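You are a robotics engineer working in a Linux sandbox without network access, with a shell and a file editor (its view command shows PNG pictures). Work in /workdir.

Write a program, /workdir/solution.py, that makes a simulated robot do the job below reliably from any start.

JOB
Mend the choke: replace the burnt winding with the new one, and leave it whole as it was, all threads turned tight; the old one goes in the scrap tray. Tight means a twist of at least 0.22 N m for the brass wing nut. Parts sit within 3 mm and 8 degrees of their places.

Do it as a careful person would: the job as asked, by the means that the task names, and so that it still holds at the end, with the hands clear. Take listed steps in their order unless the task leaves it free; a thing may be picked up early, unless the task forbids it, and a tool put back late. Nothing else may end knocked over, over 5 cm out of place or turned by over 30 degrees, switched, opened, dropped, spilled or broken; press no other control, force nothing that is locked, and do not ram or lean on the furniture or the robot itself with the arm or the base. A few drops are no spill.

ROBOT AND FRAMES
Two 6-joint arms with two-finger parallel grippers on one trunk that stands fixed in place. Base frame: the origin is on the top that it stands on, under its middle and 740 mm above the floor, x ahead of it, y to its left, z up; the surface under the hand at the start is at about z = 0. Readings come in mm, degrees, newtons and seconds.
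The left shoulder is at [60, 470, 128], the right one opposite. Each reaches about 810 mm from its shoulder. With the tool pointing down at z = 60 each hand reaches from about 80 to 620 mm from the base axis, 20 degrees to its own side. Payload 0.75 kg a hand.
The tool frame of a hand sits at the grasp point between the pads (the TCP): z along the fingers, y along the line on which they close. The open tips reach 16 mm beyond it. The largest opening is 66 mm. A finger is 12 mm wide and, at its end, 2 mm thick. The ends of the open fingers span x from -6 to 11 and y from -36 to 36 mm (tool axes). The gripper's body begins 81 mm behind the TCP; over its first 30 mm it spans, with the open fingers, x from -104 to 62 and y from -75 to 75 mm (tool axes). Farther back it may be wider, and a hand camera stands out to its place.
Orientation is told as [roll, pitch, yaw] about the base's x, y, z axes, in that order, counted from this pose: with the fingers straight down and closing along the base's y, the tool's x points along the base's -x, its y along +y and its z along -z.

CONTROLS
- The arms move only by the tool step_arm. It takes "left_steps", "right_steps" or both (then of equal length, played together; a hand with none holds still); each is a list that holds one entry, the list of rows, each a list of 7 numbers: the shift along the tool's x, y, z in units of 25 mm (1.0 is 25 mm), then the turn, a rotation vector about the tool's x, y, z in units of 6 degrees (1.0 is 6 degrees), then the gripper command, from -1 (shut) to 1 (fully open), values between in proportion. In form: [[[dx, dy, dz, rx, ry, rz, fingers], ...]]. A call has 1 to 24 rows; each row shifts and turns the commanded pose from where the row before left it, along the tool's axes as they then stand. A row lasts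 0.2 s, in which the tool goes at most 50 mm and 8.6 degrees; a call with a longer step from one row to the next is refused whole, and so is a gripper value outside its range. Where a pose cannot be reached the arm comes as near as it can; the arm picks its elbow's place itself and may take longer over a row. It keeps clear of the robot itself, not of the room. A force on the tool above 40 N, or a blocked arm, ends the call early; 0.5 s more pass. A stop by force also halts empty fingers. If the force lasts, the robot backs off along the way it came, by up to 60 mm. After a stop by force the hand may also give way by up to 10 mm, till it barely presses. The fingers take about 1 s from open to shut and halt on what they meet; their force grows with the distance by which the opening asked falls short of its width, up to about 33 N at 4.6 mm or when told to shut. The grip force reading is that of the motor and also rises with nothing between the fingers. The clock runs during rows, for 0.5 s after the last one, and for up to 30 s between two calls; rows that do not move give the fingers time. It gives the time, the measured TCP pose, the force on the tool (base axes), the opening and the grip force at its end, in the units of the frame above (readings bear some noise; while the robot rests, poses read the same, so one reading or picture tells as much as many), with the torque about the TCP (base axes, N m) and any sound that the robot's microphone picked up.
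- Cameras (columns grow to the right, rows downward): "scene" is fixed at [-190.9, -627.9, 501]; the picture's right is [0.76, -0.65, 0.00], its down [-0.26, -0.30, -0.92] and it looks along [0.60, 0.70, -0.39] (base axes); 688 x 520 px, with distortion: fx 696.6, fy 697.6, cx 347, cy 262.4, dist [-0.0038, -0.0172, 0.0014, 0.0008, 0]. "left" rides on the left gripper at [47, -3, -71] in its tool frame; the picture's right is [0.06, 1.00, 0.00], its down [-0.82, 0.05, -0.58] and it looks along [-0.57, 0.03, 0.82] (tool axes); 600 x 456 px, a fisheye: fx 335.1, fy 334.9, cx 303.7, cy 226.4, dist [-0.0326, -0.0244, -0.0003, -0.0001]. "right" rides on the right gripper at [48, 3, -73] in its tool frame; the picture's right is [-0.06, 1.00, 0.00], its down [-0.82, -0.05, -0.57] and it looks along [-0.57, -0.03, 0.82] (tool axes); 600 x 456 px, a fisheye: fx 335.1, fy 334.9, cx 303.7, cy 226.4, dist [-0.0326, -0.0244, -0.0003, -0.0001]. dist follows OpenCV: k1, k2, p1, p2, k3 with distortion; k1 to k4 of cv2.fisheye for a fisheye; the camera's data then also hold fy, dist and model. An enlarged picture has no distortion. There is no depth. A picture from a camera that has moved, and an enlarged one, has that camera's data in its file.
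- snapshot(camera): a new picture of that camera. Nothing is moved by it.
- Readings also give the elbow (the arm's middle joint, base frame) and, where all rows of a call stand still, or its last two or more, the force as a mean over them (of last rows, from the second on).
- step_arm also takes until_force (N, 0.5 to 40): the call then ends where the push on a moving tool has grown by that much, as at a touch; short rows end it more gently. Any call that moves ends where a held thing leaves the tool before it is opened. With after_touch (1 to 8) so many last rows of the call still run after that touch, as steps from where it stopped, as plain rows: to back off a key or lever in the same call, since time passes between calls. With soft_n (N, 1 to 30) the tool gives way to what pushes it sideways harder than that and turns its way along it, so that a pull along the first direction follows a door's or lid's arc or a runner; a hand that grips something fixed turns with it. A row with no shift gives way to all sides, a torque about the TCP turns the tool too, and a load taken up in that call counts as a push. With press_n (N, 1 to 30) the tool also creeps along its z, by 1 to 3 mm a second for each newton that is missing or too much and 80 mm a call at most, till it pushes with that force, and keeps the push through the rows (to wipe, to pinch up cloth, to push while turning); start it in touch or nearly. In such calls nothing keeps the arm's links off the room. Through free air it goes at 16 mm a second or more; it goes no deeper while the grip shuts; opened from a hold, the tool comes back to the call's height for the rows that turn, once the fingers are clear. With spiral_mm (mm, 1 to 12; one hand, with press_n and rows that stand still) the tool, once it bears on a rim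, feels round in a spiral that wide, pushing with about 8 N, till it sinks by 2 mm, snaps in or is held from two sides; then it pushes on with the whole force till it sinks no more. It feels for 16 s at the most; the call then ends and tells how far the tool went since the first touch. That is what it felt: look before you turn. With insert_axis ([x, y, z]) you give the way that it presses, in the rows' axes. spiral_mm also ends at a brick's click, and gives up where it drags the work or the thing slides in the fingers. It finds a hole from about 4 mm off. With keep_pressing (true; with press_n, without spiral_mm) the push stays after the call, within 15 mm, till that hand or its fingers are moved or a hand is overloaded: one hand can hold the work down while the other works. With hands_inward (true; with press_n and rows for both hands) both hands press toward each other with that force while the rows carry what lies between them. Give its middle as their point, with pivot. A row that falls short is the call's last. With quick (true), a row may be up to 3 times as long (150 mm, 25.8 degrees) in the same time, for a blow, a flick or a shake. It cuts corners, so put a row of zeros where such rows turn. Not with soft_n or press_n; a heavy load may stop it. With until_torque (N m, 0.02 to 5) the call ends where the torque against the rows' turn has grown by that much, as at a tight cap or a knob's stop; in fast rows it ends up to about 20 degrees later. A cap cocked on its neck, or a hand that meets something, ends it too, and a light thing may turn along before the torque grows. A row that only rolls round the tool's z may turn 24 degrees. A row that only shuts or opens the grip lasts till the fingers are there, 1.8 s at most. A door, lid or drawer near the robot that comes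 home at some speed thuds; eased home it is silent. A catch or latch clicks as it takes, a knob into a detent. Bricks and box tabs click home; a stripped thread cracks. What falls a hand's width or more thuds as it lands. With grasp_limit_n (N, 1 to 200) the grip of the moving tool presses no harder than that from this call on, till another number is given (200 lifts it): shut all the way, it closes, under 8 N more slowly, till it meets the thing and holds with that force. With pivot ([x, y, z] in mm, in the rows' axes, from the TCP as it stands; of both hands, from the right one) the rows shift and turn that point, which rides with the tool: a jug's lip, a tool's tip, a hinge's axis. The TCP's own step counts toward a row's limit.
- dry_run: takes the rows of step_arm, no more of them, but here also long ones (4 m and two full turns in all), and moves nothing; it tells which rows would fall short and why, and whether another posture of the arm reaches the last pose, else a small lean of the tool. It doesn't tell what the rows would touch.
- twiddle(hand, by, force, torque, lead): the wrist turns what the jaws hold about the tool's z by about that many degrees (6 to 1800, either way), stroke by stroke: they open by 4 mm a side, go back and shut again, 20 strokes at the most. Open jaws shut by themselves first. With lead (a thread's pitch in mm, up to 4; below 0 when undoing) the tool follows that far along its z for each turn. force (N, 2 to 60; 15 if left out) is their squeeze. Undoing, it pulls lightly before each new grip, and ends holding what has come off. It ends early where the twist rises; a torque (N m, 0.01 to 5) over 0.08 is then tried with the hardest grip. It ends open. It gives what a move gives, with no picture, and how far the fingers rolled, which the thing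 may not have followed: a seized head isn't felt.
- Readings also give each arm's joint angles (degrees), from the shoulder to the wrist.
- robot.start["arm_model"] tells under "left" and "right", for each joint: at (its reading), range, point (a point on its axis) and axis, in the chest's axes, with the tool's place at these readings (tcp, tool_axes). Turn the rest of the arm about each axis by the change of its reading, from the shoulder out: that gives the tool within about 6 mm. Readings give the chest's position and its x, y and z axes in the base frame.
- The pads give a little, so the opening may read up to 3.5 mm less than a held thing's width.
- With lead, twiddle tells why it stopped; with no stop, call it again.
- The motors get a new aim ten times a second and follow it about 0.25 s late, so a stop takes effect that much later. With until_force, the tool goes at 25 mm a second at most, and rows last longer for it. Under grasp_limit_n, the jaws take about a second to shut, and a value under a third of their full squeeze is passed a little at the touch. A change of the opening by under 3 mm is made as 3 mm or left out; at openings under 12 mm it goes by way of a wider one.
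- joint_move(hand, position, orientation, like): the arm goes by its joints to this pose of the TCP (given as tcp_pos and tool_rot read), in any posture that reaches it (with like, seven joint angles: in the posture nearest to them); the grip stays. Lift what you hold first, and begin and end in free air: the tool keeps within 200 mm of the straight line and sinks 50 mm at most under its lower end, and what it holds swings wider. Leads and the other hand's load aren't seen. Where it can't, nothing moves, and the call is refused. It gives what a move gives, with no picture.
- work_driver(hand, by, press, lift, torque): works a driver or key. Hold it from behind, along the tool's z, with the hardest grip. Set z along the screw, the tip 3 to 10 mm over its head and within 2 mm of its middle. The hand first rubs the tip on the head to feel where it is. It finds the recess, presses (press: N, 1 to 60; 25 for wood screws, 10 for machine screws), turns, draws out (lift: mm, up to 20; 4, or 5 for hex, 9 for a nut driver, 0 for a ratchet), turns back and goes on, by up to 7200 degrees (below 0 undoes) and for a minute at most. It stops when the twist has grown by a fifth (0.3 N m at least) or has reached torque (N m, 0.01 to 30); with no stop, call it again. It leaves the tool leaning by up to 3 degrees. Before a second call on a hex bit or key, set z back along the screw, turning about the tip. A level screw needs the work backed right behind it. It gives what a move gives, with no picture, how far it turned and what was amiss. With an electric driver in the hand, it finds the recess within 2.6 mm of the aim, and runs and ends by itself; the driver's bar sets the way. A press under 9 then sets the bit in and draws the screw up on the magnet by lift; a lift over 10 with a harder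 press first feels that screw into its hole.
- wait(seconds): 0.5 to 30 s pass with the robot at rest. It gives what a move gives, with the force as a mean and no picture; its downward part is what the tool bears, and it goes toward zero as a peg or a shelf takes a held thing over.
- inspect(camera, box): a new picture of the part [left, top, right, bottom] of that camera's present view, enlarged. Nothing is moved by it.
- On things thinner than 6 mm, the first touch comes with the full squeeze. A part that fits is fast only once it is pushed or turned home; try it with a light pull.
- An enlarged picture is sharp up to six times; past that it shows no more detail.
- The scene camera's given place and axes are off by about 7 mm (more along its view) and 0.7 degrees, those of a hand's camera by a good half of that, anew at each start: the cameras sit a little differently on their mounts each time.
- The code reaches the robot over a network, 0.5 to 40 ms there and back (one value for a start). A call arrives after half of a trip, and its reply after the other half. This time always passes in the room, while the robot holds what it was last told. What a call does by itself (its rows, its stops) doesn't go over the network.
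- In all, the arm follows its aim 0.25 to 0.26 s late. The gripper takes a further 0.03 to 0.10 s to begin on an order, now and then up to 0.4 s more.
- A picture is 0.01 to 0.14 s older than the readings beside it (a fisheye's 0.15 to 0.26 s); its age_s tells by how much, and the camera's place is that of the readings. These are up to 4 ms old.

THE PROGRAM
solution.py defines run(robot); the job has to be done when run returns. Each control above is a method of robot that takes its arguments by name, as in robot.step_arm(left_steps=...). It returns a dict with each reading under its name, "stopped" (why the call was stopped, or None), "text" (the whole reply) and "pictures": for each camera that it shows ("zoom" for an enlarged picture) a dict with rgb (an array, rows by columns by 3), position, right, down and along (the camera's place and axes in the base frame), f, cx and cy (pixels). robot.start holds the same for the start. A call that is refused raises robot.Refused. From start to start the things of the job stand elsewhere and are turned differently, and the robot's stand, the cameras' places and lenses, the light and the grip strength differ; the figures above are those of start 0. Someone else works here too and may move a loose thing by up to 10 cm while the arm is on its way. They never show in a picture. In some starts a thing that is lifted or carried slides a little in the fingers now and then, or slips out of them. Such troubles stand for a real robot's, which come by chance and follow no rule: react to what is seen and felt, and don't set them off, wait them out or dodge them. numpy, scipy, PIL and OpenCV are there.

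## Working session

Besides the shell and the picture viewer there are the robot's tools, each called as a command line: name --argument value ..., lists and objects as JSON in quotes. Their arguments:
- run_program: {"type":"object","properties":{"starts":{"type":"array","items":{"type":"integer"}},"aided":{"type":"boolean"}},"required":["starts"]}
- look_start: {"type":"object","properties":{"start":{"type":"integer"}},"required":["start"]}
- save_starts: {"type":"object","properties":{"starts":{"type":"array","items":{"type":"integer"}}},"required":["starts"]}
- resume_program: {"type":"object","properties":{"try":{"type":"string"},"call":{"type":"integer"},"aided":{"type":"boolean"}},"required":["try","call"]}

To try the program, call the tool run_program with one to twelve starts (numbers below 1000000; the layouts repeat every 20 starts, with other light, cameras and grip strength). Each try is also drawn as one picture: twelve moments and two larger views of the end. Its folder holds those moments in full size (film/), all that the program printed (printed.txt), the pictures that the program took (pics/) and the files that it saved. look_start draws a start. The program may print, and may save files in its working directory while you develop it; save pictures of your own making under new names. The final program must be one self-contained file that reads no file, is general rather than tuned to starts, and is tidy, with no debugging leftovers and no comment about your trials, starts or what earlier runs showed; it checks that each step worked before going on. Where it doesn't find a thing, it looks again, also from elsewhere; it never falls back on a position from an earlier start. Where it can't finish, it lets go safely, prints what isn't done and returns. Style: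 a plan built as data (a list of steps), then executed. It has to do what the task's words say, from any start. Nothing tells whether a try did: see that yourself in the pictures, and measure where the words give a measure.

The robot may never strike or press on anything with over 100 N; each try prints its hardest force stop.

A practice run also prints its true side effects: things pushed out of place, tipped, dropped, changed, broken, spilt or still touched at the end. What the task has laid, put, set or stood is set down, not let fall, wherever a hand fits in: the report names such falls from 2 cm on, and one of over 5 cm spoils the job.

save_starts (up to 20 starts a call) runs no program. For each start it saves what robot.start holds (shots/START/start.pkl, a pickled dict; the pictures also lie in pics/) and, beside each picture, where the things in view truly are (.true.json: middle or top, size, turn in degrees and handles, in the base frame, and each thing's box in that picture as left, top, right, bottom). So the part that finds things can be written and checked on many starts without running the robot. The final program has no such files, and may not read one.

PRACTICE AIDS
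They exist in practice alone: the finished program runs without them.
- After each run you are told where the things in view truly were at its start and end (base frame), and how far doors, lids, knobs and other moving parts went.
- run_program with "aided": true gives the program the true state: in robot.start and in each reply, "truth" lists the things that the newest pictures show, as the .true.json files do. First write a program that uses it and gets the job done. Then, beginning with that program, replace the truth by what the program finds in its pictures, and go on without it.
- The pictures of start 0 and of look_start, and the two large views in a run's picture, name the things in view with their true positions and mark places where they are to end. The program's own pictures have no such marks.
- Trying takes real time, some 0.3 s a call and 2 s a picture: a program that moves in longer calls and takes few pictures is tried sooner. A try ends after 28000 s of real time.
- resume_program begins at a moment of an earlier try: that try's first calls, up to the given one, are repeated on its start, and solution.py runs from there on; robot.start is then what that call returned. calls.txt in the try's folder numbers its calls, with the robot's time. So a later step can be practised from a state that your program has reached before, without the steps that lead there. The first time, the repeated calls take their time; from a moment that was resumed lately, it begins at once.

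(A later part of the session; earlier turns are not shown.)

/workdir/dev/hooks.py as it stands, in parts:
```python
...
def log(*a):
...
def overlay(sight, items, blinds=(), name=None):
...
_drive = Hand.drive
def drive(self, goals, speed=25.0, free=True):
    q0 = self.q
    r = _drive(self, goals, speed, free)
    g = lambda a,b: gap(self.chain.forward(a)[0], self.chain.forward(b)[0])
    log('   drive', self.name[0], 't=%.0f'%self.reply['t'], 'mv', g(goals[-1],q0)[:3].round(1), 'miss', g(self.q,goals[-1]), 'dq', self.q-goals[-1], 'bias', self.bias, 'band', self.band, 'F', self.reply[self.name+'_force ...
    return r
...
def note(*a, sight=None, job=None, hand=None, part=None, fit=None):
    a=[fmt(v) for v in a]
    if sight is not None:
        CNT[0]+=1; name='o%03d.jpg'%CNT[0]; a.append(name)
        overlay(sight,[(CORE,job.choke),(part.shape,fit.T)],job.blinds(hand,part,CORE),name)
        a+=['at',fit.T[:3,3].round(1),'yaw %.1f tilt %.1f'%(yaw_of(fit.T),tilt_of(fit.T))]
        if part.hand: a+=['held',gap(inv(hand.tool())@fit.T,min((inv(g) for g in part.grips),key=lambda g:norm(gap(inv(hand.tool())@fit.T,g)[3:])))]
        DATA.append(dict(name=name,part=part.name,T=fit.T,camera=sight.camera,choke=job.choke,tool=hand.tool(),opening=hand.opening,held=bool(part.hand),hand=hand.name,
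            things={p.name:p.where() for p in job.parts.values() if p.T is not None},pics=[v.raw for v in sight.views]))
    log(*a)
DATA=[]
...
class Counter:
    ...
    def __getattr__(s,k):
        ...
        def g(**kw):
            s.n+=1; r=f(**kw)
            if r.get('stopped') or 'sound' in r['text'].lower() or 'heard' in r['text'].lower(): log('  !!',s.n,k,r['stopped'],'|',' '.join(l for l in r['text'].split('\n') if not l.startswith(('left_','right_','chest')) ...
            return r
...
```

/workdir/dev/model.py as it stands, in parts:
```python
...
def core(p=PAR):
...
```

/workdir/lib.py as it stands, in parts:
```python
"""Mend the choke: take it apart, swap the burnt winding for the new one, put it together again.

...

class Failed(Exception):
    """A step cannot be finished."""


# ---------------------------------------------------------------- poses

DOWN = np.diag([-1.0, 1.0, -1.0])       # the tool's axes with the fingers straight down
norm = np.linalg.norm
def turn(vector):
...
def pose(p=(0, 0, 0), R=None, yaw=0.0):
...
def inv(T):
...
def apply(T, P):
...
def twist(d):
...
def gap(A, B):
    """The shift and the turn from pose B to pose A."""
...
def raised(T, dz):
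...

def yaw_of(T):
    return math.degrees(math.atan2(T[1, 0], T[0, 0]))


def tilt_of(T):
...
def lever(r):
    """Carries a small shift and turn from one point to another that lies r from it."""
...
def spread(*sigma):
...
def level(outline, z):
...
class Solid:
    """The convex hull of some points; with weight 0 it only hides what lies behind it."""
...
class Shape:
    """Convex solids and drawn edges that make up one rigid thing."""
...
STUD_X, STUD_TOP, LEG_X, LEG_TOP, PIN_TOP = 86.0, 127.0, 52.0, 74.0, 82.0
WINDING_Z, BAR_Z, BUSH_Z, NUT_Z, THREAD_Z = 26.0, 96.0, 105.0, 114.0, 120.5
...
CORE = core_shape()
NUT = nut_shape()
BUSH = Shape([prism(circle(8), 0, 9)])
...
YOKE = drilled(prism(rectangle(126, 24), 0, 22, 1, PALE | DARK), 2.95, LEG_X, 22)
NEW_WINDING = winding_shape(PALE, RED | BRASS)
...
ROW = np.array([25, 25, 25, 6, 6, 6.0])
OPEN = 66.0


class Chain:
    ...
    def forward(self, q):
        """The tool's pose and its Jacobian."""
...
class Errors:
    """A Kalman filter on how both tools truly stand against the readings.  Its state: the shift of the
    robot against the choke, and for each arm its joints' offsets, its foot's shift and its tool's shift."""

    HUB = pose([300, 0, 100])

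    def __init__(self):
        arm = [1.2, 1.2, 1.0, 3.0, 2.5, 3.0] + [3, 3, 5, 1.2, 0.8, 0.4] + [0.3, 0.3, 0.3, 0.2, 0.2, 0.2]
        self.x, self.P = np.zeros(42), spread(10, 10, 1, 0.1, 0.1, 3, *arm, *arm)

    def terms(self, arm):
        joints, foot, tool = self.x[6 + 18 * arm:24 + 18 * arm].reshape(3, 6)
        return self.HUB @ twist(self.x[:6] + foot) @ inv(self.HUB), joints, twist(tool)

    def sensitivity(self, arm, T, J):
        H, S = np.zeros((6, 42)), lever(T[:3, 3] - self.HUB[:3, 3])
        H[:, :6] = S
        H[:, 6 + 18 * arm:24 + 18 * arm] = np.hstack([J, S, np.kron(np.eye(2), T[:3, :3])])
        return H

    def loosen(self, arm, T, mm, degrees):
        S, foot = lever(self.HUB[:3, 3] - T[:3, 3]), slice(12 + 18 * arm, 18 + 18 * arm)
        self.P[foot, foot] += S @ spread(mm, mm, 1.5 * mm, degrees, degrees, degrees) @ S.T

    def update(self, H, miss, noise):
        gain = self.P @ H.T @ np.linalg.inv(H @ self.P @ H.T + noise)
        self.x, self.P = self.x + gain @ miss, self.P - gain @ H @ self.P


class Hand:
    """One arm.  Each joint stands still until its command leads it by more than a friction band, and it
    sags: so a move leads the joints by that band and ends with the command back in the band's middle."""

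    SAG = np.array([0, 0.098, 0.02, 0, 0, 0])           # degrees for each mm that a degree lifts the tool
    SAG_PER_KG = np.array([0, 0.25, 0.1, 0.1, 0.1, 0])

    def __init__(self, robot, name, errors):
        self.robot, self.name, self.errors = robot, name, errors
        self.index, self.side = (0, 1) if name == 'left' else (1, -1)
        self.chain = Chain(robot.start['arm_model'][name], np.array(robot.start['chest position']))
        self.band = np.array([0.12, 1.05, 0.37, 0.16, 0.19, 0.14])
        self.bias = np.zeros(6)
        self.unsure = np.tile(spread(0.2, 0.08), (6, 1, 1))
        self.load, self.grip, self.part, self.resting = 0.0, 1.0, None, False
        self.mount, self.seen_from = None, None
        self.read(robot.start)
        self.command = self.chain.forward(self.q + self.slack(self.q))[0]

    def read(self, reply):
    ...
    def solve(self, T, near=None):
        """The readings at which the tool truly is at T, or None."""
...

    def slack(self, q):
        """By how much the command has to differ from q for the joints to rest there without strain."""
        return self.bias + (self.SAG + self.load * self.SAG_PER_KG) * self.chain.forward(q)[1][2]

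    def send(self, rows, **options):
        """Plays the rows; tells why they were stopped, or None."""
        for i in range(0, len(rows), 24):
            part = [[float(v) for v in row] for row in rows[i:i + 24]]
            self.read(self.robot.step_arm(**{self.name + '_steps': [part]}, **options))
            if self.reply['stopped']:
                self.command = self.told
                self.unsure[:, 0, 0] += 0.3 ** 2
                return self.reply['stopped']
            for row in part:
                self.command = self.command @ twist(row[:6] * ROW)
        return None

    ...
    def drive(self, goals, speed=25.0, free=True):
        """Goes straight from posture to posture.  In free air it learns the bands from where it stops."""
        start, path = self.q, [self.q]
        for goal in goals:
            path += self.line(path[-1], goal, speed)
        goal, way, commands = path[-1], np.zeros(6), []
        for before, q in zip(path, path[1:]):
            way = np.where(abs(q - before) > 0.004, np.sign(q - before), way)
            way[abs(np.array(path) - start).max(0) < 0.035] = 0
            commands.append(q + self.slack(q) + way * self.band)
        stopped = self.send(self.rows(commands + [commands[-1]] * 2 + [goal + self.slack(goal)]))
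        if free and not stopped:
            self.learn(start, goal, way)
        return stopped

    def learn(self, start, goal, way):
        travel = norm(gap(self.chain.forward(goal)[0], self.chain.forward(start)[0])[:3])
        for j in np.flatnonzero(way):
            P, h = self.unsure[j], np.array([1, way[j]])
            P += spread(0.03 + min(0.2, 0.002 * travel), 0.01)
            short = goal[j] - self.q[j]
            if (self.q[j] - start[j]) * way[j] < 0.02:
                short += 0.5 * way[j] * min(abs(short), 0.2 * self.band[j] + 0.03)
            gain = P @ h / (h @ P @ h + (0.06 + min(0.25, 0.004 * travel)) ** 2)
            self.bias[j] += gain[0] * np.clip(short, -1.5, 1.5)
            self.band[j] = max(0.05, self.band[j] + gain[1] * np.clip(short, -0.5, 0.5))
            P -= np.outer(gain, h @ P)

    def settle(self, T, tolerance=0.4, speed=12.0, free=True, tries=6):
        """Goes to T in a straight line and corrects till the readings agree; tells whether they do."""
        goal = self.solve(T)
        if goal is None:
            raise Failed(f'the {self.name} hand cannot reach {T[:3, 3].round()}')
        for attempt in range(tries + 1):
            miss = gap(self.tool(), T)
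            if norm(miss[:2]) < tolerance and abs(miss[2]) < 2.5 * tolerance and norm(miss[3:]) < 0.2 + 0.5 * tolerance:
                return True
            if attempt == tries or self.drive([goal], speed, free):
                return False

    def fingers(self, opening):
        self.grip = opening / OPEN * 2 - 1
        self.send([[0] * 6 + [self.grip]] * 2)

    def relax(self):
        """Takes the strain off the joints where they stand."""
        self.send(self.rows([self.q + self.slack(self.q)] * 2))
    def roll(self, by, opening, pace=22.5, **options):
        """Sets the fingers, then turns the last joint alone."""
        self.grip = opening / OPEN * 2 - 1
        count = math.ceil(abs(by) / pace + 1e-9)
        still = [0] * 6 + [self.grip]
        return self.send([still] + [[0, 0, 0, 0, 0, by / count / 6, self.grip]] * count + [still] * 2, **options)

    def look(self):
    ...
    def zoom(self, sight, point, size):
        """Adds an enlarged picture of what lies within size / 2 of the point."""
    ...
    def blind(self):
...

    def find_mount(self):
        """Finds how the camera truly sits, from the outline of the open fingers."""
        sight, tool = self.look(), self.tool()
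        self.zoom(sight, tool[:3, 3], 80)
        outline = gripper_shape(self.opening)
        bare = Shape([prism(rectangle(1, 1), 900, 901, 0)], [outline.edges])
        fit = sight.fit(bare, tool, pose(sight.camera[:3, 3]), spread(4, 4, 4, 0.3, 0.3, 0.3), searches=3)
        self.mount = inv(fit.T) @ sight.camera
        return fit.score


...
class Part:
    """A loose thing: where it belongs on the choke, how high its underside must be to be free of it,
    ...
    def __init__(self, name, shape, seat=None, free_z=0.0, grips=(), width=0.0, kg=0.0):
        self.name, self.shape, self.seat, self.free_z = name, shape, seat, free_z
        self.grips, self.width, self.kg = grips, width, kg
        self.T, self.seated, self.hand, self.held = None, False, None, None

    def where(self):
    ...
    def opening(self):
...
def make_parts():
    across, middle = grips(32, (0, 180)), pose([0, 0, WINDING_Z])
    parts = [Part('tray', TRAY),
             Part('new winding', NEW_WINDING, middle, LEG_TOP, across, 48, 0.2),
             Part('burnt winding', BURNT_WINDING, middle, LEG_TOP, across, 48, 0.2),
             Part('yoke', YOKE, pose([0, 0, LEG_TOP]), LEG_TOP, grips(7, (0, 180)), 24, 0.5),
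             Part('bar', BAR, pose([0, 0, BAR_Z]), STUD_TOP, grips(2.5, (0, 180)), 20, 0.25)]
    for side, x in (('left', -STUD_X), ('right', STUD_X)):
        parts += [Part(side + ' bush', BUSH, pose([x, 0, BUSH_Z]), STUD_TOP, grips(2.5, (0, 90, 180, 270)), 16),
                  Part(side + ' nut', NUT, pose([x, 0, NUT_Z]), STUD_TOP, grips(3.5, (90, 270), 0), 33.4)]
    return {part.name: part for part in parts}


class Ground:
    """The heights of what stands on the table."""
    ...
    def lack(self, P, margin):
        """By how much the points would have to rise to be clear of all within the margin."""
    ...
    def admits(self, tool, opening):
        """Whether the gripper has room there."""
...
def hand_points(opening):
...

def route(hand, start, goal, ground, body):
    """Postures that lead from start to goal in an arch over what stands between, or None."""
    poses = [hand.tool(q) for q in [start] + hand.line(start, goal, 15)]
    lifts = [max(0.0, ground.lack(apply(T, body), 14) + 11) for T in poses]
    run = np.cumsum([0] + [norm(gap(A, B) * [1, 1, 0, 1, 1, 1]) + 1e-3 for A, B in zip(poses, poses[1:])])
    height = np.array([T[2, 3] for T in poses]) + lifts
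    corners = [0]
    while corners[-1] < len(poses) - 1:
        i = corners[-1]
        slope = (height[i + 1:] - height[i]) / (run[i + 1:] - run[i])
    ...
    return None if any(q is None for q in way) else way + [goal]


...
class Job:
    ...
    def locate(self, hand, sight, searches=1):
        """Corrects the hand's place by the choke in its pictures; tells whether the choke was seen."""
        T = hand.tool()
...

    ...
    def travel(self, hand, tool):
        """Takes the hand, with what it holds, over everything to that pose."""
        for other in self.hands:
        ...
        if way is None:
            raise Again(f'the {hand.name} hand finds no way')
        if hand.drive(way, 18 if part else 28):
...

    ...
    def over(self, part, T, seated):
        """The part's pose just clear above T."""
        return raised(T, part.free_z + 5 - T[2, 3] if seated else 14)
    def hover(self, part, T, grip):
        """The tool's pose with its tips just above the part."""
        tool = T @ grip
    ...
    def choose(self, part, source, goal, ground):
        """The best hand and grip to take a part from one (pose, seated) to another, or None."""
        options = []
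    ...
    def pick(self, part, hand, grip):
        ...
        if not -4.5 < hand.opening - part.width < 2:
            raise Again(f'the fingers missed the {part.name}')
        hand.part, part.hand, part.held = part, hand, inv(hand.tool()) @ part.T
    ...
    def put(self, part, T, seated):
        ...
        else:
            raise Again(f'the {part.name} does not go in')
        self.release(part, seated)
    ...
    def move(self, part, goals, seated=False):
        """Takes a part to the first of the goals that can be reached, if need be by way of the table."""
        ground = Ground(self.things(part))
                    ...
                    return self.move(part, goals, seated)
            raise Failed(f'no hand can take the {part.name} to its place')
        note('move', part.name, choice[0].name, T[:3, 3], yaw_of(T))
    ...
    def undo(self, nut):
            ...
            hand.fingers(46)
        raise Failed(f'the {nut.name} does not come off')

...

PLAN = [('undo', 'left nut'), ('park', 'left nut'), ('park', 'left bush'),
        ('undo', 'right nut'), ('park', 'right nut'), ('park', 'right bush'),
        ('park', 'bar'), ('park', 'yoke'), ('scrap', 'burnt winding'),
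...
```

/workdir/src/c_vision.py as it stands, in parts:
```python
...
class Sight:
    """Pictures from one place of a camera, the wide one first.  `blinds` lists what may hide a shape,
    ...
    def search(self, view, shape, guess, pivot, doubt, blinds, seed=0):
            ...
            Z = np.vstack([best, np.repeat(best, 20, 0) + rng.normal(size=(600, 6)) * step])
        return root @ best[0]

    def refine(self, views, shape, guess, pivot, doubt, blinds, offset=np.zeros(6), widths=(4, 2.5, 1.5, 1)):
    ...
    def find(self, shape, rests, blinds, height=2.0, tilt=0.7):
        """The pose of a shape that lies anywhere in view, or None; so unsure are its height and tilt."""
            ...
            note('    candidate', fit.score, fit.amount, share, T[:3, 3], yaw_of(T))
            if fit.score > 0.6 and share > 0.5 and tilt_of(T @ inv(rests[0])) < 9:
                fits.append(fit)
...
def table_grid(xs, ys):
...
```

```bash
cd /workdir; python3 - <<'E'
p='src/c_vision.py'; s=open(p).read()
s=s.replace("if fit.score > 0.6 and share > 0.5 and tilt_of(T @ inv(rests[0])) < 9:","if fit.score > 0.6 and share > (0.3 if fit.amount > 150 else 0.5):")
open(p,'w').write(s)

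p='src/a_geometry.py'; s=open(p).read()
s=s.replace('''class Failed(Exception):
    """A step cannot be finished."""
''','''class Failed(Exception):
    """A step cannot be finished."""


class Again(Exception):
    """Something is not as it was thought to be: the robot looks round and begins the step anew."""
''')
s=s.replace('''def yaw_of(T):''','''def flat(T):
    return pose([T[0, 3], T[1, 3], 0], yaw=yaw_of(T))


def yaw_of(T):''')
open(p,'w').write(s)

p='src/d_arm.py'; s=open(p).read()
s=s.replace("OPEN = 66.0\n","OPEN = 66.0\nHUB = pose([300, 0, 100])               # the point about which small errors of pose are reckoned\n")
s=s.replace("    HUB = pose([300, 0, 100])\n\n","").replace("self.HUB","HUB")
s=s.replace("spread(10, 10, 1, 0.1, 0.1, 3, *arm, *arm)","spread(15, 15, 1, 0.1, 0.1, 4, *arm, *arm)")
s=s.replace('''    SAG = np.array([0, 0.098, 0.02, 0, 0, 0])           # degrees for each mm that a degree lifts the tool
    SAG_PER_KG = np.array([0, 0.25, 0.1, 0.1, 0.1, 0])
''','''    BAND = np.array([0.12, 1.0, 0.37, 0.14, 0.17, 0.13])
    SAG = np.array([0, 0.23, 0.04, 0, 0, 0])            # degrees for each mm that a degree lifts the tool
    SAG_PER_KG = np.array([0, 0.25, 0.1, 0.1, 0.1, 0])
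    SAG_DOUBT = np.array([0.3, 1, 0.8, 0.4, 0.6, 0.3])
''')
s=s.replace('''        self.band = np.array([0.12, 1.05, 0.37, 0.16, 0.19, 0.14])
        self.bias = np.zeros(6)
        self.unsure = np.tile(spread(0.2, 0.08), (6, 1, 1))
''','''        self.band, self.bias = self.BAND, np.array([0, 0.65, 0, 0, 0, 0])
        self.unsure = spread(0.5, 0.5, 0.5, 0.1, 0.1, 0.1, *(0.2 * self.SAG_DOUBT), *(0.1 * self.BAND + 0.02))
''')
s=s.replace("self.command = self.chain.forward(self.q + self.slack(self.q))[0]","self.command = self.chain.forward(self.q - [0, 0.75, 0, 0, 0, 0])[0]")
s=s.replace('''        return self.bias + (self.SAG + self.load * self.SAG_PER_KG) * self.chain.forward(q)[1][2]
''','''        stretch = min(1.2, 1 / math.sin(math.radians(min(q[2], 90))) - 1) * np.array([0, 0, 0.6, 0, -0.35, 0])
        return self.bias + stretch + (self.SAG + self.load * self.SAG_PER_KG) * self.chain.forward(q)[1][2]
''')
s=s.replace('''                self.command = self.told
                self.unsure[:, 0, 0] += 0.3 ** 2
''','''                S = lever(HUB[:3, 3] - self.told[:3, 3])
                self.command = self.told
                self.unsure[:6, :6] += S @ spread(1.5, 1.5, 2.5, 0.4, 0.4, 1.2) @ S.T
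''')
a=s.index('    def learn('); b=s.index('    def settle(')
s=s[:a]+'''    def learn(self, start, goal, way):
        """Shares a move's miss out between the command's offset, the joints' sag and their bands."""
        (T, J), moved = self.chain.forward(goal), way != 0
        K, travel = np.linalg.inv(J), norm(gap(T, self.chain.forward(start)[0])[:3])
        short = goal - self.q
        short += 0.5 * way * np.minimum(abs(short), 0.2 * self.band + 0.03) * ((self.q - start) * way < 0.02)
        self.unsure[6:, 6:] += spread(*(self.SAG_DOUBT * min(0.2, 0.03 + 0.002 * travel)), *(0.015 * self.BAND))
        H = np.hstack([-K @ lever(T[:3, 3] - HUB[:3, 3]), np.eye(6), np.diag(way)])[moved]
        noise = K @ spread(0.35, 0.35, 0.35, 0.06, 0.06, 0.06) @ K.T + np.eye(6) * min(0.25, 0.05 + 0.003 * travel) ** 2
        gain = self.unsure @ H.T @ np.linalg.inv(H @ self.unsure @ H.T + noise[moved][:, moved])
        offset, bias, band = (gain @ short[moved].clip(-2.5, 2.5)).reshape(3, 6)
        self.command = HUB @ twist(offset) @ inv(HUB) @ self.command
        self.bias, self.band = self.bias + bias, (self.band + band).clip(0.6 * self.BAND, 1.5 * self.BAND)
        self.unsure -= gain @ H @ self.unsure

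'''+s[b:]
s=s.replace("if free and not stopped:","if free and not stopped and way.any():")
s=s.replace('''        goal = self.solve(T)
        if goal is None:
            raise Failed(f'the {self.name} hand cannot reach {T[:3, 3].round()}')
        for attempt in range(tries + 1):
            miss = gap(self.tool(), T)
            if norm(miss[:2]) < tolerance and abs(miss[2]) < 2.5 * tolerance and norm(miss[3:]) < 0.2 + 0.5 * tolerance:
                return True
            if attempt == tries or self.drive([goal], speed, free):
                return False
''','''        goal = self.posture(T)
        height = 2.5 * tolerance + (1.0 if goal[2] < 45 else 0.0)
        for attempt in range(tries + 1):
            miss = gap(self.tool(), T)
            if norm(miss[:2]) < tolerance and abs(miss[2]) < height and norm(miss[3:]) < 0.2 + 0.5 * tolerance:
                return True
            if attempt < tries:
                self.drive([goal], speed, free)
        return False
''')
s=s.replace('''    def slack(self, q):''','''    def posture(self, T):
        q = self.solve(T)
        if q is None:
            raise Again(f'the {self.name} hand cannot reach its place')
        return q

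    def slack(self, q):''')
s=s.replace('''        if free and not stopped and way.any():
            self.learn(start, goal, way)
        return stopped
''','''        if stopped:
            raise Again(f'the {self.name} hand was stopped')
        if free and way.any():
            self.learn(start, goal, way)
''')
s=s.replace('''        self.grip = opening / OPEN * 2 - 1
        self.send([[0] * 6 + [self.grip]] * 2)
''','''        grip = opening / OPEN * 2 - 1
        if grip != self.grip or abs(self.opening - opening) > 2:
            self.grip = grip
            self.send([[0] * 6 + [grip]] * 2)
''')
s=s.replace("still = [0] * 6 + [self.grip]\n        return self.send([still] + [[0, 0, 0, 0, 0, by / count / 6, self.grip]] * count + [still] * 2, **options)",
"still = [0] * 6 + [self.grip]\n        return self.send([still] + [[0, 0, 0, 0, 0, by / count / 6, self.grip]] * count + [still] * 2, **options)")
s=s.replace('''    def find_mount(self):
        """Finds how the camera truly sits, from the outline of the open fingers."""''','''    def find_mount(self):
        """Finds how the camera truly sits, from the outline of the open fingers; tells whether it did."""''')
s=s.replace('''        self.mount = inv(fit.T) @ sight.camera
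        return fit.score
''','''        note('mount', fit.score, fit.offset)
        if fit.score > 0.7:
            self.mount = inv(fit.T) @ sight.camera
        return fit.score > 0.7
''')
open(p,'w').write(s)

p='src/e_plan.py'; s=open(p).read()
s=s.replace("Part('yoke', YOKE, pose([0, 0, LEG_TOP]), LEG_TOP,","Part('yoke', YOKE, pose([0, 0, LEG_TOP]), PIN_TOP,")
s=s.replace("self.T, self.seated, self.hand, self.held = None, False, None, None","self.T, self.seated, self.lost, self.hand, self.held = None, False, True, None, None")
s=s.replace('''def route(hand, start, goal, ground, body):
    """Postures that lead from start to goal in an arch over what stands between, or None."""''','''def route(hand, start, goal, ground, body, floor=0.0):
    """Postures that lead from start to goal in an arch over what stands between, or None."""''')
s=s.replace("lifts = [max(0.0, ground.lack(apply(T, body), 14) + 11) for T in poses]","lifts = [max(0.0, ground.lack(apply(T, body), 14) + 11, floor + 16 - T[2, 3]) for T in poses]")
open(p,'w').write(s)
E
cat > src/f_job.py <<'E'
# ---------------------------------------------------------------- knowing where things are

UPRIGHT = [pose(yaw=yaw) for yaw in range(-180, 0, 15)]


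class Bench:
    """The two hands and what they know of the table.  The choke anchors all places."""

    def __init__(self, robot):
        self.errors = Errors()
        self.hands = [Hand(robot, name, self.errors) for name in ('left', 'right')]
        self.parts = make_parts()
        self.choke = None

    def things(self, *but):
        things = [(p.shape, p.where()) for p in self.parts.values() if not p.lost and p not in but]
        return things if self.choke is None or CORE in but else things + [(CORE, self.choke)]

    def blinds(self, hand, *but):
        return [hand.blind()] + [(shape, T, 0.0) for shape, T in self.things(*but)]

    def doubt(self, hand):
        """How the hand's pose depends on the filter's state, and how unsure it is."""
        H = self.errors.sensitivity(hand.index, hand.tool(), hand.chain.forward(hand.q)[1])
        return H, H @ self.errors.P @ H.T + spread(0.5, 0.5, 0.5, 0.2, 0.2, 0.3)

    def correct(self, hand, sight, seen, noise):
        """Takes in that the choke was seen at this pose."""
        T = hand.tool()
        self.errors.update(self.doubt(hand)[0], gap(self.choke @ inv(seen) @ T, T), noise)
        sight.camera = hand.tool() @ hand.mount

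    def locate(self, hand, sight, searches=1):
        """Corrects the hand's place by the choke in its pictures; tells whether the choke was seen."""
        T = hand.tool()
        moved = 0 if hand.seen_from is None else norm(gap(T, hand.seen_from) * [1, 1, 1, 2, 2, 2])
        self.errors.loosen(hand.index, T, 0.3 + min(1.0, moved / 150), 0.06 + min(0.2, moved / 800))
        hand.seen_from = T
        fit = sight.fit(CORE, self.choke, pose(T[:3, 3]), self.doubt(hand)[1], self.blinds(hand, CORE), searches)
        note('  locate', fit.score, fit.amount, fit.offset)
        if fit.score < 0.52 or fit.amount < 40:
            return False
        noise = np.linalg.inv(fit.information + np.eye(6) * 1e-4) + spread(0.1, 0.1, 0.1, 0.08, 0.08, 0.08)
        self.correct(hand, sight, fit.T, noise)
        return True

    def find_choke(self, hand, sight):
        """Seeks the choke in the whole picture: it may be new to us, or have been moved."""
        first = self.choke is None
        if first:
            aboard = {p: p.seat for p in self.parts.values() if p.seat is not None and p.shape is not NEW_WINDING}
        else:
            aboard = {p: inv(self.choke) @ p.T for p in self.parts.values() if p.seated and not p.hand}
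        whole = Shape(CORE.solids + [Solid(apply(T, solid.corners), solid.weight, solid.tone)
                                     for p, T in aboard.items() for solid in p.shape.solids])
        seen = sight.find(whole, UPRIGHT, self.blinds(hand, CORE, *aboard), 10, 3)
        if seen is None:
            return False
        if seen[:3, 0] @ ([0, -1, 0] if first else self.choke[:3, 0]) < 0:
            seen = seen @ pose(yaw=180)
        miss = None if first else gap(self.choke @ inv(seen) @ hand.tool(), hand.tool())
        if first or miss @ np.linalg.solve(self.doubt(hand)[1] + spread(1, 1, 2, 0.5, 0.5, 0.5), miss) > 25:
            self.choke = flat(seen)
            self.errors.P[:6, :6] += spread(1.5, 1.5, 0, 0, 0, 0.5)
            for part, T in aboard.items():
                part.T, part.seated, part.lost = self.choke @ T, True, False
            note('choke at', self.choke[:3, 3], yaw_of(self.choke))
        self.correct(hand, sight, seen, spread(2, 2, 2, 0.6, 0.6, 0.6))
        return self.locate(hand, sight, 2)

    def find_part(self, hand, sight, part):
        """Seeks a lost part on the table and at its seat, and makes sure of it in an enlarged picture."""
        blinds = self.blinds(hand, part)
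        lying = sight.find(part.shape, UPRIGHT[:1] if part.shape is BUSH else UPRIGHT, blinds)
        guesses = [] if lying is None else [[lying, lying @ pose(yaw=90)] if part.width > 40 else [lying]]
        if part.T is not None and part.seat is not None and norm(gap(part.T, self.choke @ part.seat)[:2]) < 30:
            guesses.append([self.choke @ part.seat @ pose([0, 0, (THREAD_Z - NUT_Z) * (part.shape is NUT)], yaw=yaw)
                            for yaw in (range(0, 180, 15) if part.shape is NUT else [0])])
        for poses in guesses:
            close = Sight(sight.views[0], sight.camera)
            hand.zoom(close, apply(poses[0], part.shape.middle), 25 + 2 * part.shape.radius)
            fits = [close.fit(part.shape, T, T, spread(2, 2, 2, 0.7, 0.7, 0.01 if part.shape is BUSH else 5), blinds)
                    for T in poses]
            fit = max(fits, key=lambda f: f.score)
            note('  found', part.name, np.array([f.score for f in fits]), fit.amount, sight=close, job=self, hand=hand, part=part, fit=fit)
            if fit.score > 0.6 and fit.amount > 8:
                part.T, part.seated, part.lost = fit.T, fit.T[2, 3] > 15, False
                return

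    def measure(self, hand, sight, part):
        T = part.where()
        if part.shape is BUSH:
            shift, tilt = (2, 3) if part.hand else (1, 0.6) if part.seated else (3, 0.6)
            pivot, doubt = T, spread(shift, shift, 1.2, tilt, tilt, 0.01)
        elif part.hand:
            pivot, doubt = hand.tool() @ pose([0, 0, 10]), spread(1.5, 0.6, 1.5, 1.2, 4, 1.2)
        elif part.seated:
            pivot, doubt = T, spread(0.8, 0.8, 1.2, 0.7, 0.7, 6 if part.shape is NUT else 1)
        else:
            pivot, doubt = T, spread(3, 3, 1.5, 0.6, 0.6, 5)
        blinds = self.blinds(hand, part)
        fit = sight.fit(part.shape, T, pivot, doubt, blinds, 2)
        if fit.score < 0.6:
            wide = sight.fit(part.shape, T, pivot, doubt * 9, blinds, 4)
            fit = wide if wide.score > fit.score + 0.1 else fit
        note('  see', part.name, fit.score, fit.amount, fit.offset, sight=sight, job=self, hand=hand, part=part, fit=fit)
        if fit.score < 0.42 or fit.amount < 8:
            part.lost = not part.seated and not part.hand
            raise Again(f'the {part.name} is not seen at its place')
        part.T = fit.T
        if part.hand:
            part.held = inv(hand.tool()) @ fit.T

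    def observe(self, hand, part, close=True, at_choke=False):
        """Looks at the choke and at a part, and corrects what is known of the hand and the part."""
        self.feel(hand)
        sight = hand.look()
        if close:
            point = apply(part.where(), part.shape.middle)
            if part.shape.radius > 50:
                point = point - hand.tool()[:3, 0] * (part.shape.radius - 25)
            hand.zoom(sight, point, min(100, 40 + 2 * part.shape.radius))
        if not self.locate(hand, sight) and (at_choke or part.seated) and not self.locate(hand, sight, 4):
            raise Again('the choke is not seen at its place')
        self.measure(hand, sight, part)
        return sight

    def feel(self, hand):
        """Makes sure that the fingers are still shut on their part."""
        part = hand.part
        if part and hand.opening < min(part.width - 6, 0.6 * part.width):
            part.T, part.seated, part.lost = part.where(), False, True
            part.hand, hand.part, hand.load = None, None, 0.0
            raise Again(f'the {part.name} has slipped out')

    # ---- going about

    def body(self, hand, opening=None, part=None, held=None):
        points = hand_points(round(hand.opening if opening is None else opening))
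        return points if part is None else np.vstack([points, apply(held, part.shape.points)])

    def travel(self, hand, tool):
        """Takes the hand, with what it holds, over everything to that pose."""
        for other in self.hands:
            if other is not hand:
                self.rest(other)
        hand.resting = False
        self.fly(hand, tool)

    def fly(self, hand, tool):
        part = hand.part
        body = self.body(hand, None, part, part and part.held)
        way = route(hand, hand.q, hand.posture(tool), Ground(self.things(part)), body, 0 if part else 55)
        if way is None:
            raise Again(f'the {hand.name} hand finds no way')
        hand.drive(way, 18 if part else 28)

    def rest(self, hand):
        if not hand.resting:
            self.fly(hand, pose([260, 330 * hand.side, 240], DOWN))
            hand.resting = True

    def lookout(self, hand, point, swing, back, z):
        """The pose, or the nearest one within easy reach, from which the hand looks at a point from so
        far back; with no swing it looks away from its shoulder."""
        shoulder = hand.chain.points[1][:2]
        out = point[:2] - shoulder
        yaw = math.degrees(math.atan2(out[1], out[0])) + swing * hand.side
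        out = out - back * turn([0, 0, yaw])[:2, 0]
        return pose([*(shoulder + out * np.clip(norm(out), 230, 500) / norm(out)), z], turn([0, 0, yaw]) @ DOWN)

    def scan(self, hand, tool, seek=True):
        """Looks from this pose for the choke and for what is lost; tells whether the choke was seen."""
        if hand.solve(tool) is None:
            return False
        self.travel(hand, tool)
        sight = hand.look()
        seen = self.choke is not None and self.locate(hand, sight, 3) or self.find_choke(hand, sight)
        for part in self.parts.values():
            if part.lost and seek:
                self.find_part(hand, sight, part)
        return seen

    def sweep(self, near, seek):
        """Scans the table, beginning near this point; yields after each look whether it showed the choke."""
        points = sorted(table_grid((220, 330, 440, 550), (-330, -165, 0, 165, 330)), key=lambda p: norm(p - near))
        for k, point in enumerate([near, near] + points):
            hands = [h for h in self.hands if h.part] or self.hands
            hand = min(hands, key=lambda h: norm(h.chain.points[1] - point))
            yield self.scan(hand, self.lookout(hand, point, 40 * (k % 2), 60, 215), seek)

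    def look_round(self):
        """Makes sure of the choke's place, then finds whatever is lost."""
        for hand in self.hands:
            self.feel(hand)
            if not hand.part:
                hand.fingers(max(hand.opening, 46) if hand.grip < 0 else (hand.grip + 1) * OPEN / 2)
        if not any(self.sweep(HUB[:3, 3] if self.choke is None else self.choke[:3, 3], False)):
            raise Failed('the choke is not to be seen')
        for part in self.parts.values():
            if part.lost and all(part.lost for _ in self.sweep((self.choke if part.T is None else part.T)[:3, 3], True)):
                raise Failed(f'the {part.name} is not to be seen')


# ---------------------------------------------------------------- the job

TIGHT = 0.32        # N m


class Job(Bench):
    def over(self, part, T, seated, height=14):
        """The part's pose just clear above T."""
        return raised(T, part.free_z + 5 - T[2, 3] if seated else height)

    def hover(self, part, T, grip):
        """The tool's pose with its tips just above the part."""
        tool = T @ grip
        return raised(tool, apply(T, part.shape.points)[:, 2].max() + 16 + 11 - tool[2, 3])

    def choose(self, part, source, goal, ground):
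        """The best hand and grip to take a part from one (pose, seated) to another, or None."""
        options = []
        choices = [(part.hand, inv(part.held))] if part.hand and source is None else \
            [(hand, grip) for hand in self.hands for grip in part.grips]
        for hand, grip in choices:
            ends = [end for end in (source, goal) if end]
            postures = [hand.solve(tool) for T, seated in ends
                        for tool in (self.over(part, T, seated, 48) @ grip, self.hover(part, T, grip), T @ grip)]
            if any(q is None for q in postures) or not all(ground.admits(T @ grip, part.opening()) for T, _ in ends):
                continue
            first, last = postures[0] if source else hand.q, postures[-3]
            if route(hand, first, last, ground, self.body(hand, part.width, part, inv(grip))) is None:
                continue
            Q = np.array(postures)
            cost = abs(first[5] - last[5]) + abs(Q[:, 5]).max() + 4 * max(0, 45 - Q[:, 2].min())
            options.append((cost, hand, grip))
        return min(options, key=lambda o: o[0])[1:] if options else None

    def spots(self, part, ground, shared=False):
        """Free places on the table for a part, the nearest first; `shared` ones lie between the arms."""
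        places, near, found = table_grid(np.arange(190, 521, 15), np.arange(-330, 331, 15)), part.where(), []
        for yaw in (0, 180, 90, -90):
            R = turn([0, 0, yaw_of(near) + yaw])
            P = places[:, None] + part.shape.points[::3] @ R.T
            free = (ground.height(P, 44).max(1) == 0) & (P[..., 0].min(1) > 150)
            cost = norm(places - near[:3, 3], axis=1) + abs(yaw) / 3
            cost += (abs(P[..., 1]).min(1) < 70) * (places[:, 0] < 300) * (-200 if shared else 200)
            found += [(c, pose(p, R)) for c, p in zip(cost[free], places[free])]
        return [T for _, T in sorted(found, key=lambda f: f[0])]

    def pick(self, part, hand, grip):
        hand.fingers(part.opening())
        self.travel(hand, self.hover(part, part.T, grip))
        for _ in range(3):
            self.observe(hand, part)
            miss = gap(hand.tool(), self.hover(part, part.T, grip))
            if norm(miss[:2]) < 2 and abs(miss[5]) < 3:
                break
            hand.settle(self.hover(part, part.T, grip), 1.0)
        hand.settle(part.T @ grip, 1.0)
        self.observe(hand, part)
        hand.settle(part.T @ grip, 0.5)
        hand.fingers(0)
        note('  shut', hand.opening)
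        if not -5.5 < hand.opening - part.width < 2:
            hand.fingers(part.opening())
            raise Again(f'the fingers missed the {part.name}')
        hand.part, part.hand, part.held = part, hand, inv(hand.tool()) @ part.T

    def lift(self, part):
        hand = part.hand
        hand.load = part.kg
        goal = self.over(part, part.where(), part.seated) @ inv(part.held)
        hand.drive([hand.posture(goal)], 6, False)
        hand.settle(goal, 1.5, 6, False, 3)
        part.seated = False
        self.observe(hand, part)

    def line_up(self, part, over):
        hand = part.hand
        for _ in range(6):
            self.observe(hand, part, at_choke=True)
            miss = gap(part.where(), over)
            note('  line up', miss)
            swing = 0 if part.shape in (NUT, BUSH) else math.radians(abs(miss[5])) * part.shape.radius
            if norm(miss[:2]) + swing < 0.5 and norm(miss[3:5]) < 1.2:
                break
            hand.settle(over @ inv(part.held), 0.35)

    def lower(self, part, T, z, within):
        """Lowers the part over T till its underside is that near to z; tells whether it got there."""
        hand, beyond = part.hand, 0.0
        for _ in range(3):
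            hand.drive([hand.posture(raised(T, z - beyond - T[2, 3]) @ inv(part.held))], 5, False)
            short = part.where()[2, 3] - z
            note('  lowered', z, gap(part.where(), T))
            if short < within:
                return True
            beyond += min(short, 2.5)
        return False

    def fit_in(self, part, T):
        hand, over = part.hand, self.over(part, T, True)
        self.travel(hand, over @ inv(part.held))
        for _ in range(4):
            self.line_up(part, over)
            if (part.free_z - 8 < T[2, 3] or self.lower(part, T, part.free_z - 6, 2.5)) and self.lower(part, T, T[2, 3] - 1, 2.5):
                return self.release(part, True)
            hand.settle(over @ inv(part.held), 1.0, 6, False, 3)
        raise Again(f'the {part.name} does not go in')

    def set_down(self, part, T):
        hand, tray = part.hand, self.parts['tray']
        self.travel(hand, self.over(part, T, False, 48) @ inv(part.held))
        sight = self.observe(hand, part)
        if T[2, 3] > 0:
            in_tray = inv(tray.T) @ T
            self.measure(hand, sight, tray)
            T = raised(flat(tray.T @ in_tray), T[2, 3])
        hand.drive([hand.posture(raised(T, 9) @ inv(part.held))], 10)
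        if not self.lower(part, T, T[2, 3] - 2.5, 5):
            raise Again(f'something is in the way of the {part.name}')
        self.release(part, False)

    def release(self, part, seated):
        hand = part.hand
        hand.load = 0.0
        hand.relax()
        part.T, part.seated, part.hand, hand.part = part.where(), seated, None, None
        hand.fingers(part.opening())
        hand.drive([hand.posture(self.hover(part, part.T, inv(part.held)))], 10)
        self.observe(hand, part)

    def move(self, part, goals, seated=False):
        """Takes a part to the first of the goals that can be reached, if need be by way of the table."""
        ground = Ground(self.things(part))
        source = None if part.hand else (part.T, part.seated)
        for T in goals:
            choice = self.choose(part, source, (T, seated), ground)
            if choice:
                break
        else:
            for spot in self.spots(part, ground, True)[:300]:
                if self.choose(part, source, (spot, False), ground) and \
                        any(self.choose(part, (spot, False), (T, seated), ground) for T in goals[:4]):
                    self.move(part, [spot])
                    return self.move(part, goals, seated)
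            raise Failed(f'no hand can take the {part.name} to its place')
        note('move', part.name, choice[0].name, T[:3, 3], yaw_of(T))
        if not part.hand:
            self.pick(part, *choice)
            self.lift(part)
        elif part.seated:
            self.lift(part)
        (self.fit_in if seated else self.set_down)(part, T)

    # ---- the wing nuts

    def nut_hand(self, nut):
        """Brings the hand that reaches it best over a nut."""
        options = [(hand, grip, hand.solve(self.hover(nut, nut.T, grip))) for hand in self.hands for grip in nut.grips]
        options = [option for option in options if option[2] is not None]
        if not options:
            raise Failed(f'no hand reaches the {nut.name}')
        hand, grip, _ = max(options, key=lambda o: o[2][2] - abs(o[2][5]) / 100)
        hand.fingers(nut.opening())
        self.travel(hand, self.hover(nut, nut.T, grip))
        self.observe(hand, nut)
        return hand

    def straddle(self, hand, nut, way):
        """Sets the open fingers at the wing tips; tells how far the wrist can then turn that way."""
        hand.fingers(nut.opening())
        options = [(hand.solve(nut.T @ grip), grip) for grip in nut.grips]
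        q, grip = max([o for o in options if o[0] is not None], key=lambda o: o[0][5] * hand.side * way)
        if abs(q[5] - hand.q[5]) > 12:
            hand.roll((hand.q[5] - q[5]) * hand.side, nut.opening())
            self.observe(hand, nut, False)
        stud = (self.choke @ nut.seat)[:2, 3]
        hand.settle(pose([*stud, nut.T[2, 3]], yaw=yaw_of(nut.T)) @ grip, 0.8, tries=4)
        return min(180.0, 168 + hand.q[5] * hand.side * way)

    def stroke(self, hand, nut, by, **options):
        """Turns the nut by the wrist; tells whether the twist stopped it."""
        before = hand.q[5]
        stopped = hand.roll(by, 0, **options)
        turned = (before - hand.q[5]) * hand.side
        nut.T = nut.T @ pose([0, 0, -turned / 360], yaw=-turned)
        note('  stroke', by, turned, hand.q[5], hand.opening, hand.torque, nut.T[2, 3])
        if hand.opening < nut.width - 8:
            raise Again(f'the fingers slid off the {nut.name}')
        return stopped

    def leave(self, hand, nut):
        hand.relax()
        hand.fingers(nut.opening())
        hand.drive([hand.posture(raised(hand.tool(), 26))], 10)
        self.observe(hand, nut)

    # ---- the steps

    def survey(self):
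        """Learns how the cameras sit and how the arms truly stand, and finds the things."""
        for hand in self.hands:
            for tool in (None, pose([260, 330 * hand.side, 240], DOWN), pose([220, 200 * hand.side, 240], DOWN)):
                if tool is not None:
                    self.travel(hand, tool)
                if hand.find_mount():
                    break
            else:
                raise Failed(f'the {hand.name} camera does not show its fingers')
        if self.choke is None and not any(self.find_choke(hand, hand.look()) for hand in self.hands):
            if not any(self.sweep(HUB[:3, 3], False)):
                raise Failed('the choke is not to be seen')
        for hand in self.hands[::-1]:
            seen = 0
            for swing, back, z in ((55, 110, 220), (0, 110, 205), (30, 70, 195), (45, 140, 235), (15, 90, 235)):
                if seen < 3:
                    seen += self.scan(hand, self.lookout(hand, self.choke[:3, 3], swing, back, z), seen > 0)
            if seen < 2:
                raise Again(f'the {hand.name} hand does not see the choke')
        if any(part.lost for part in self.parts.values()):
            self.look_round()

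    def undo(self, nut):
        """Turns a nut off its stud; ends holding it."""
        if nut.hand or not nut.seated:
            return
        hand = self.nut_hand(nut)
        for _ in range(30):
            self.stroke(hand, nut, -self.straddle(hand, nut, -1))
            if nut.T[2, 3] > NUT_Z + 4:
                before = hand.tool()
                hand.drive([hand.posture(raised(before, 5))], 5, False)
                note('  pull', hand.tool()[2, 3] - before[2, 3])
                if hand.tool()[2, 3] > before[2, 3] + 2.2:
                    hand.part, nut.hand, nut.held = nut, hand, inv(before) @ nut.T
                    return
                hand.relax()
        raise Failed(f'the {nut.name} does not come off')

    def park(self, part):
        if part.hand or part.seated:
            self.move(part, self.spots(part, Ground(self.things(part))))

    def scrap(self, part):
        def in_tray():
            return not part.hand and (abs((inv(tray.T) @ part.T)[:3, 3]) < [60, 35, 12]).all()
        tray = self.parts['tray']
        if not in_tray():
            self.move(part, [flat(tray.T) @ pose([0, 0, 4], yaw=yaw) for yaw in (0, 180, 90, -90)])
        if not in_tray():
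            raise Again(f'the {part.name} is not in the tray')

    def seat(self, part):
        def in_place():
            miss = inv(seat) @ part.T
            return part.seated and not part.hand and norm(miss[:2, 3]) < 2.5 and miss[2, 3] < 2.8 and tilt_of(miss) < 4
        seat = raised(self.choke @ part.seat, (THREAD_Z - NUT_Z) * (part.shape is NUT))
        if not in_place():
            yaws = (0, 180, 90, -90) if part.shape in (NUT, BUSH) else (0, 180)
            self.move(part, [seat @ pose(yaw=yaw) for yaw in yaws], True)
        if not in_place():
            raise Again(f'the {part.name} does not sit right')

    def run_down(self, nut):
        """Turns a nut down till it is just short of its bush, so that the bar stays level."""
        hand = self.nut_hand(nut)
        for _ in range(24):
            if nut.T[2, 3] < NUT_Z + 1.6:
                return self.leave(hand, nut)
            self.stroke(hand, nut, self.straddle(hand, nut, 1), until_torque=0.2)
        raise Failed(f'the {nut.name} does not run down its thread')

    def snug(self, nut):
        """Turns a nut down till the bar bears on both nuts, then eases it, so that the other can level the bar."""
        hand = self.nut_hand(nut)
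        for _ in range(24):
            if self.stroke(hand, nut, self.straddle(hand, nut, 1), until_torque=0.14) and nut.T[2, 3] < NUT_Z + 1.5:
                self.stroke(hand, nut, -min(150, self.straddle(hand, nut, -1)))
                return self.leave(hand, nut)
        raise Failed(f'the {nut.name} does not run down its thread')

    def tighten(self, nut):
        hand = self.nut_hand(nut)
        for _ in range(16):
            if self.stroke(hand, nut, min(120, self.straddle(hand, nut, 1) - 15), pace=6, until_torque=TIGHT - 0.04):
                for _ in range(5):
                    self.stroke(hand, nut, 3)
                    if hand.torque[2] > TIGHT and nut.T[2, 3] < NUT_Z + 2:
                        return self.leave(hand, nut)
        raise Failed(f'the {nut.name} does not get tight')

    def clear(self):
        """Sets down whatever a hand still holds, and takes both hands away."""
        for hand in self.hands:
            if hand.part:
                self.park(hand.part)
        for hand in sorted(self.hands, key=lambda h: h.resting):
            hand.fingers(max(hand.opening, 50))
            self.rest(hand)

    def carry_out(self, step, *names):
        for attempt in range(8):
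            try:
                if attempt and step != 'survey':
                    self.look_round()
                return getattr(self, step)(*[self.parts[name] for name in names])
            except (Again, self.hands[0].robot.Refused) as trouble:
                last = trouble
                note('AGAIN', trouble)
        raise Failed(last)


PLAN = [('survey',),
        ('undo', 'left nut'), ('park', 'left nut'), ('park', 'left bush'),
        ('undo', 'right nut'), ('park', 'right nut'), ('park', 'right bush'),
        ('park', 'bar'), ('park', 'yoke'), ('scrap', 'burnt winding'),
        ('seat', 'new winding'), ('seat', 'yoke'), ('seat', 'bar'),
        ('seat', 'left bush'), ('seat', 'left nut'), ('run_down', 'left nut'),
        ('seat', 'right bush'), ('seat', 'right nut'), ('snug', 'right nut'),
        ('tighten', 'left nut'), ('tighten', 'right nut'), ('tighten', 'left nut'),
        ('clear',)]


def run(robot):
    job = Job(robot)
    for k, step in enumerate(PLAN):
        try:
            job.carry_out(*step)
        except Failed as why:
            print(f'Stopped: {why}.  Not done:', ', '.join(' '.join(left) for left in PLAN[k:]))
            try:
                job.carry_out('clear')
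            except Failed as why:
                print(f'The hands are not clear: {why}.')
            return
    print('The choke is mended.')
E
python3 - <<'E'
p='/workdir/dev/hooks.py'; s=open(p).read()
s=s.replace("""    r = _drive(self, goals, speed, free)
""","""    r = None
    try: _drive(self, goals, speed, free)
    except Again as e: r = e
""").replace("""    return r
Hand.drive""","""    if r: raise r
Hand.drive""")
s=s.replace("things={p.name:p.where() for p in job.parts.values() if p.T is not None},","things={p.name:p.where() for p in job.parts.values() if not p.lost},truth=TRUTH[0],call=ROBOT[0].n,")
s=s.replace("DATA=[]","DATA=[]; TRUTH=[None]; ROBOT=[None]")
s=s.replace("s.n+=1; r=f(**kw)","s.n+=1; r=f(**kw); s.t=r.get('t',0) or s.t\n            if r.get('truth'): TRUTH[0]=r['truth']")
s=s.replace("s.n=0;","s.n=0; s.t=0; ROBOT[0]=s;")
s=s.replace("""        overlay(sight,[(CORE""","""        tn={'left nut':'brass','right nut':'brass','left bush':'white','right bush':'white','bar':'clamp','yoke':'laminated','new winding':'winding','burnt winding':'burnt','tray':'scrap'}[part.name]
        c=apply(fit.T,part.shape.middle); core=[t for t in TRUTH[0] or [] if t['name']=='choke core']
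        tr=[t for t in TRUTH[0] or [] if t['name'].startswith(tn) and 'centre' in t]
        if core: CORE_T[0]=pose(np.array(core[0]['centre'])*[1,1,0],yaw=-90+((core[0]['yaw']+180)%180-90))
        if tr and CORE_T[0] is not None:
            c=apply(CORE_T[0]@inv(job.choke),c); t=min(tr,key=lambda t:norm(t['centre']-c)); a+=['err',(c-t['centre']).round(1),'ttilt',t['tilt']]
        overlay(sight,[(CORE""")
s=s.replace("CNT=[0]","CNT=[0]; CORE_T=[None]")
s+='''
_carry=Job.carry_out
def carry(self,*a):
    log('STEP',*a,'call',ROBOT[0].n,'t',ROBOT[0].t); return _carry(self,*a)
Job.carry_out=carry
_run=run
def run(robot):
    import traceback
    try: _run(Counter(robot))
    except Exception:
        log(traceback.format_exc()); print(traceback.format_exc()[-300:])
    log('END call',ROBOT[0].n,'t',ROBOT[0].t)
    pickle.dump(DATA,open('data.pkl','wb'))
'''
open(p,'w').write(s)
E
cat > build.sh <<'E'
#!/bin/bash
# ./build.sh -> final solution.py (notes stripped); ./build.sh dev [tail...] -> with logging hooks
cd /workdir; cat src/*.py > lib.py
if [ -n "$1" ]; then shift; cat lib.py dev/hooks.py "$@" > solution.py; else grep -v '^ *note(' lib.py > solution.py; fi
python3 -m py_compile solution.py
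E
./build.sh dev; python3 -m pyflakes solution.py 2>/dev/null | head
```

```text
(no output)
```

```bash
cd /workdir; python3 - <<'E'
p='src/f_job.py'; s=open(p).read()
a=s.index('    def lower('); b=s.index('    def fit_in(')
s=s[:a]+'''    def lower(self, part, T, z):
        """Lowers the part over T till its underside is at z or it bears on something; tells what is left."""
        hand, beyond, left = part.hand, 1.0, math.inf
        for _ in range(3):
            hand.drive([hand.posture(raised(T, z - beyond - T[2, 3]) @ inv(part.held))], 5, False)
            before, left = left, part.where()[2, 3] - z
            note('  lowered', z, gap(part.where(), T))
            if left < 0.5 or left > before - 0.5:
                break
            beyond += min(left + 0.5, 2.5)
        return left

'''+s[b:]
s=s.replace("if (part.free_z - 8 < T[2, 3] or self.lower(part, T, part.free_z - 6, 2.5)) and self.lower(part, T, T[2, 3] - 1, 2.5):",
"if all(self.lower(part, T, z) < 3.2 for z in [part.free_z - 7] * (part.free_z - T[2, 3] > 10) + [T[2, 3]]):")
s=s.replace("if not self.lower(part, T, T[2, 3] - 2.5, 5):","if self.lower(part, T, T[2, 3] - 1) > 6:")
s=s.replace('''            if not hand.part:
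                hand.fingers(max(hand.opening, 46) if hand.grip < 0 else (hand.grip + 1) * OPEN / 2)
''','''            if not hand.part and hand.grip == -1:
                hand.fingers(50)
''')
s=s.replace('''            part.hand, hand.part, hand.load = None, None, 0.0
''','''            part.hand, hand.part, hand.load = None, None, 0.0
            hand.fingers(part.opening())
''')
s=s.replace("[part.free_z - 7] * (part.free_z - T[2, 3] > 10) + [T[2, 3]]","stages")
s=s.replace('''        hand, over = part.hand, self.over(part, T, True)
''','''        hand, over = part.hand, self.over(part, T, True)
        stages = [part.free_z - 7, T[2, 3]] if part.free_z - T[2, 3] > 10 else [T[2, 3]]
''')
open(p,'w').write(s)
E
./build.sh dev
```

```text
(no output)
```

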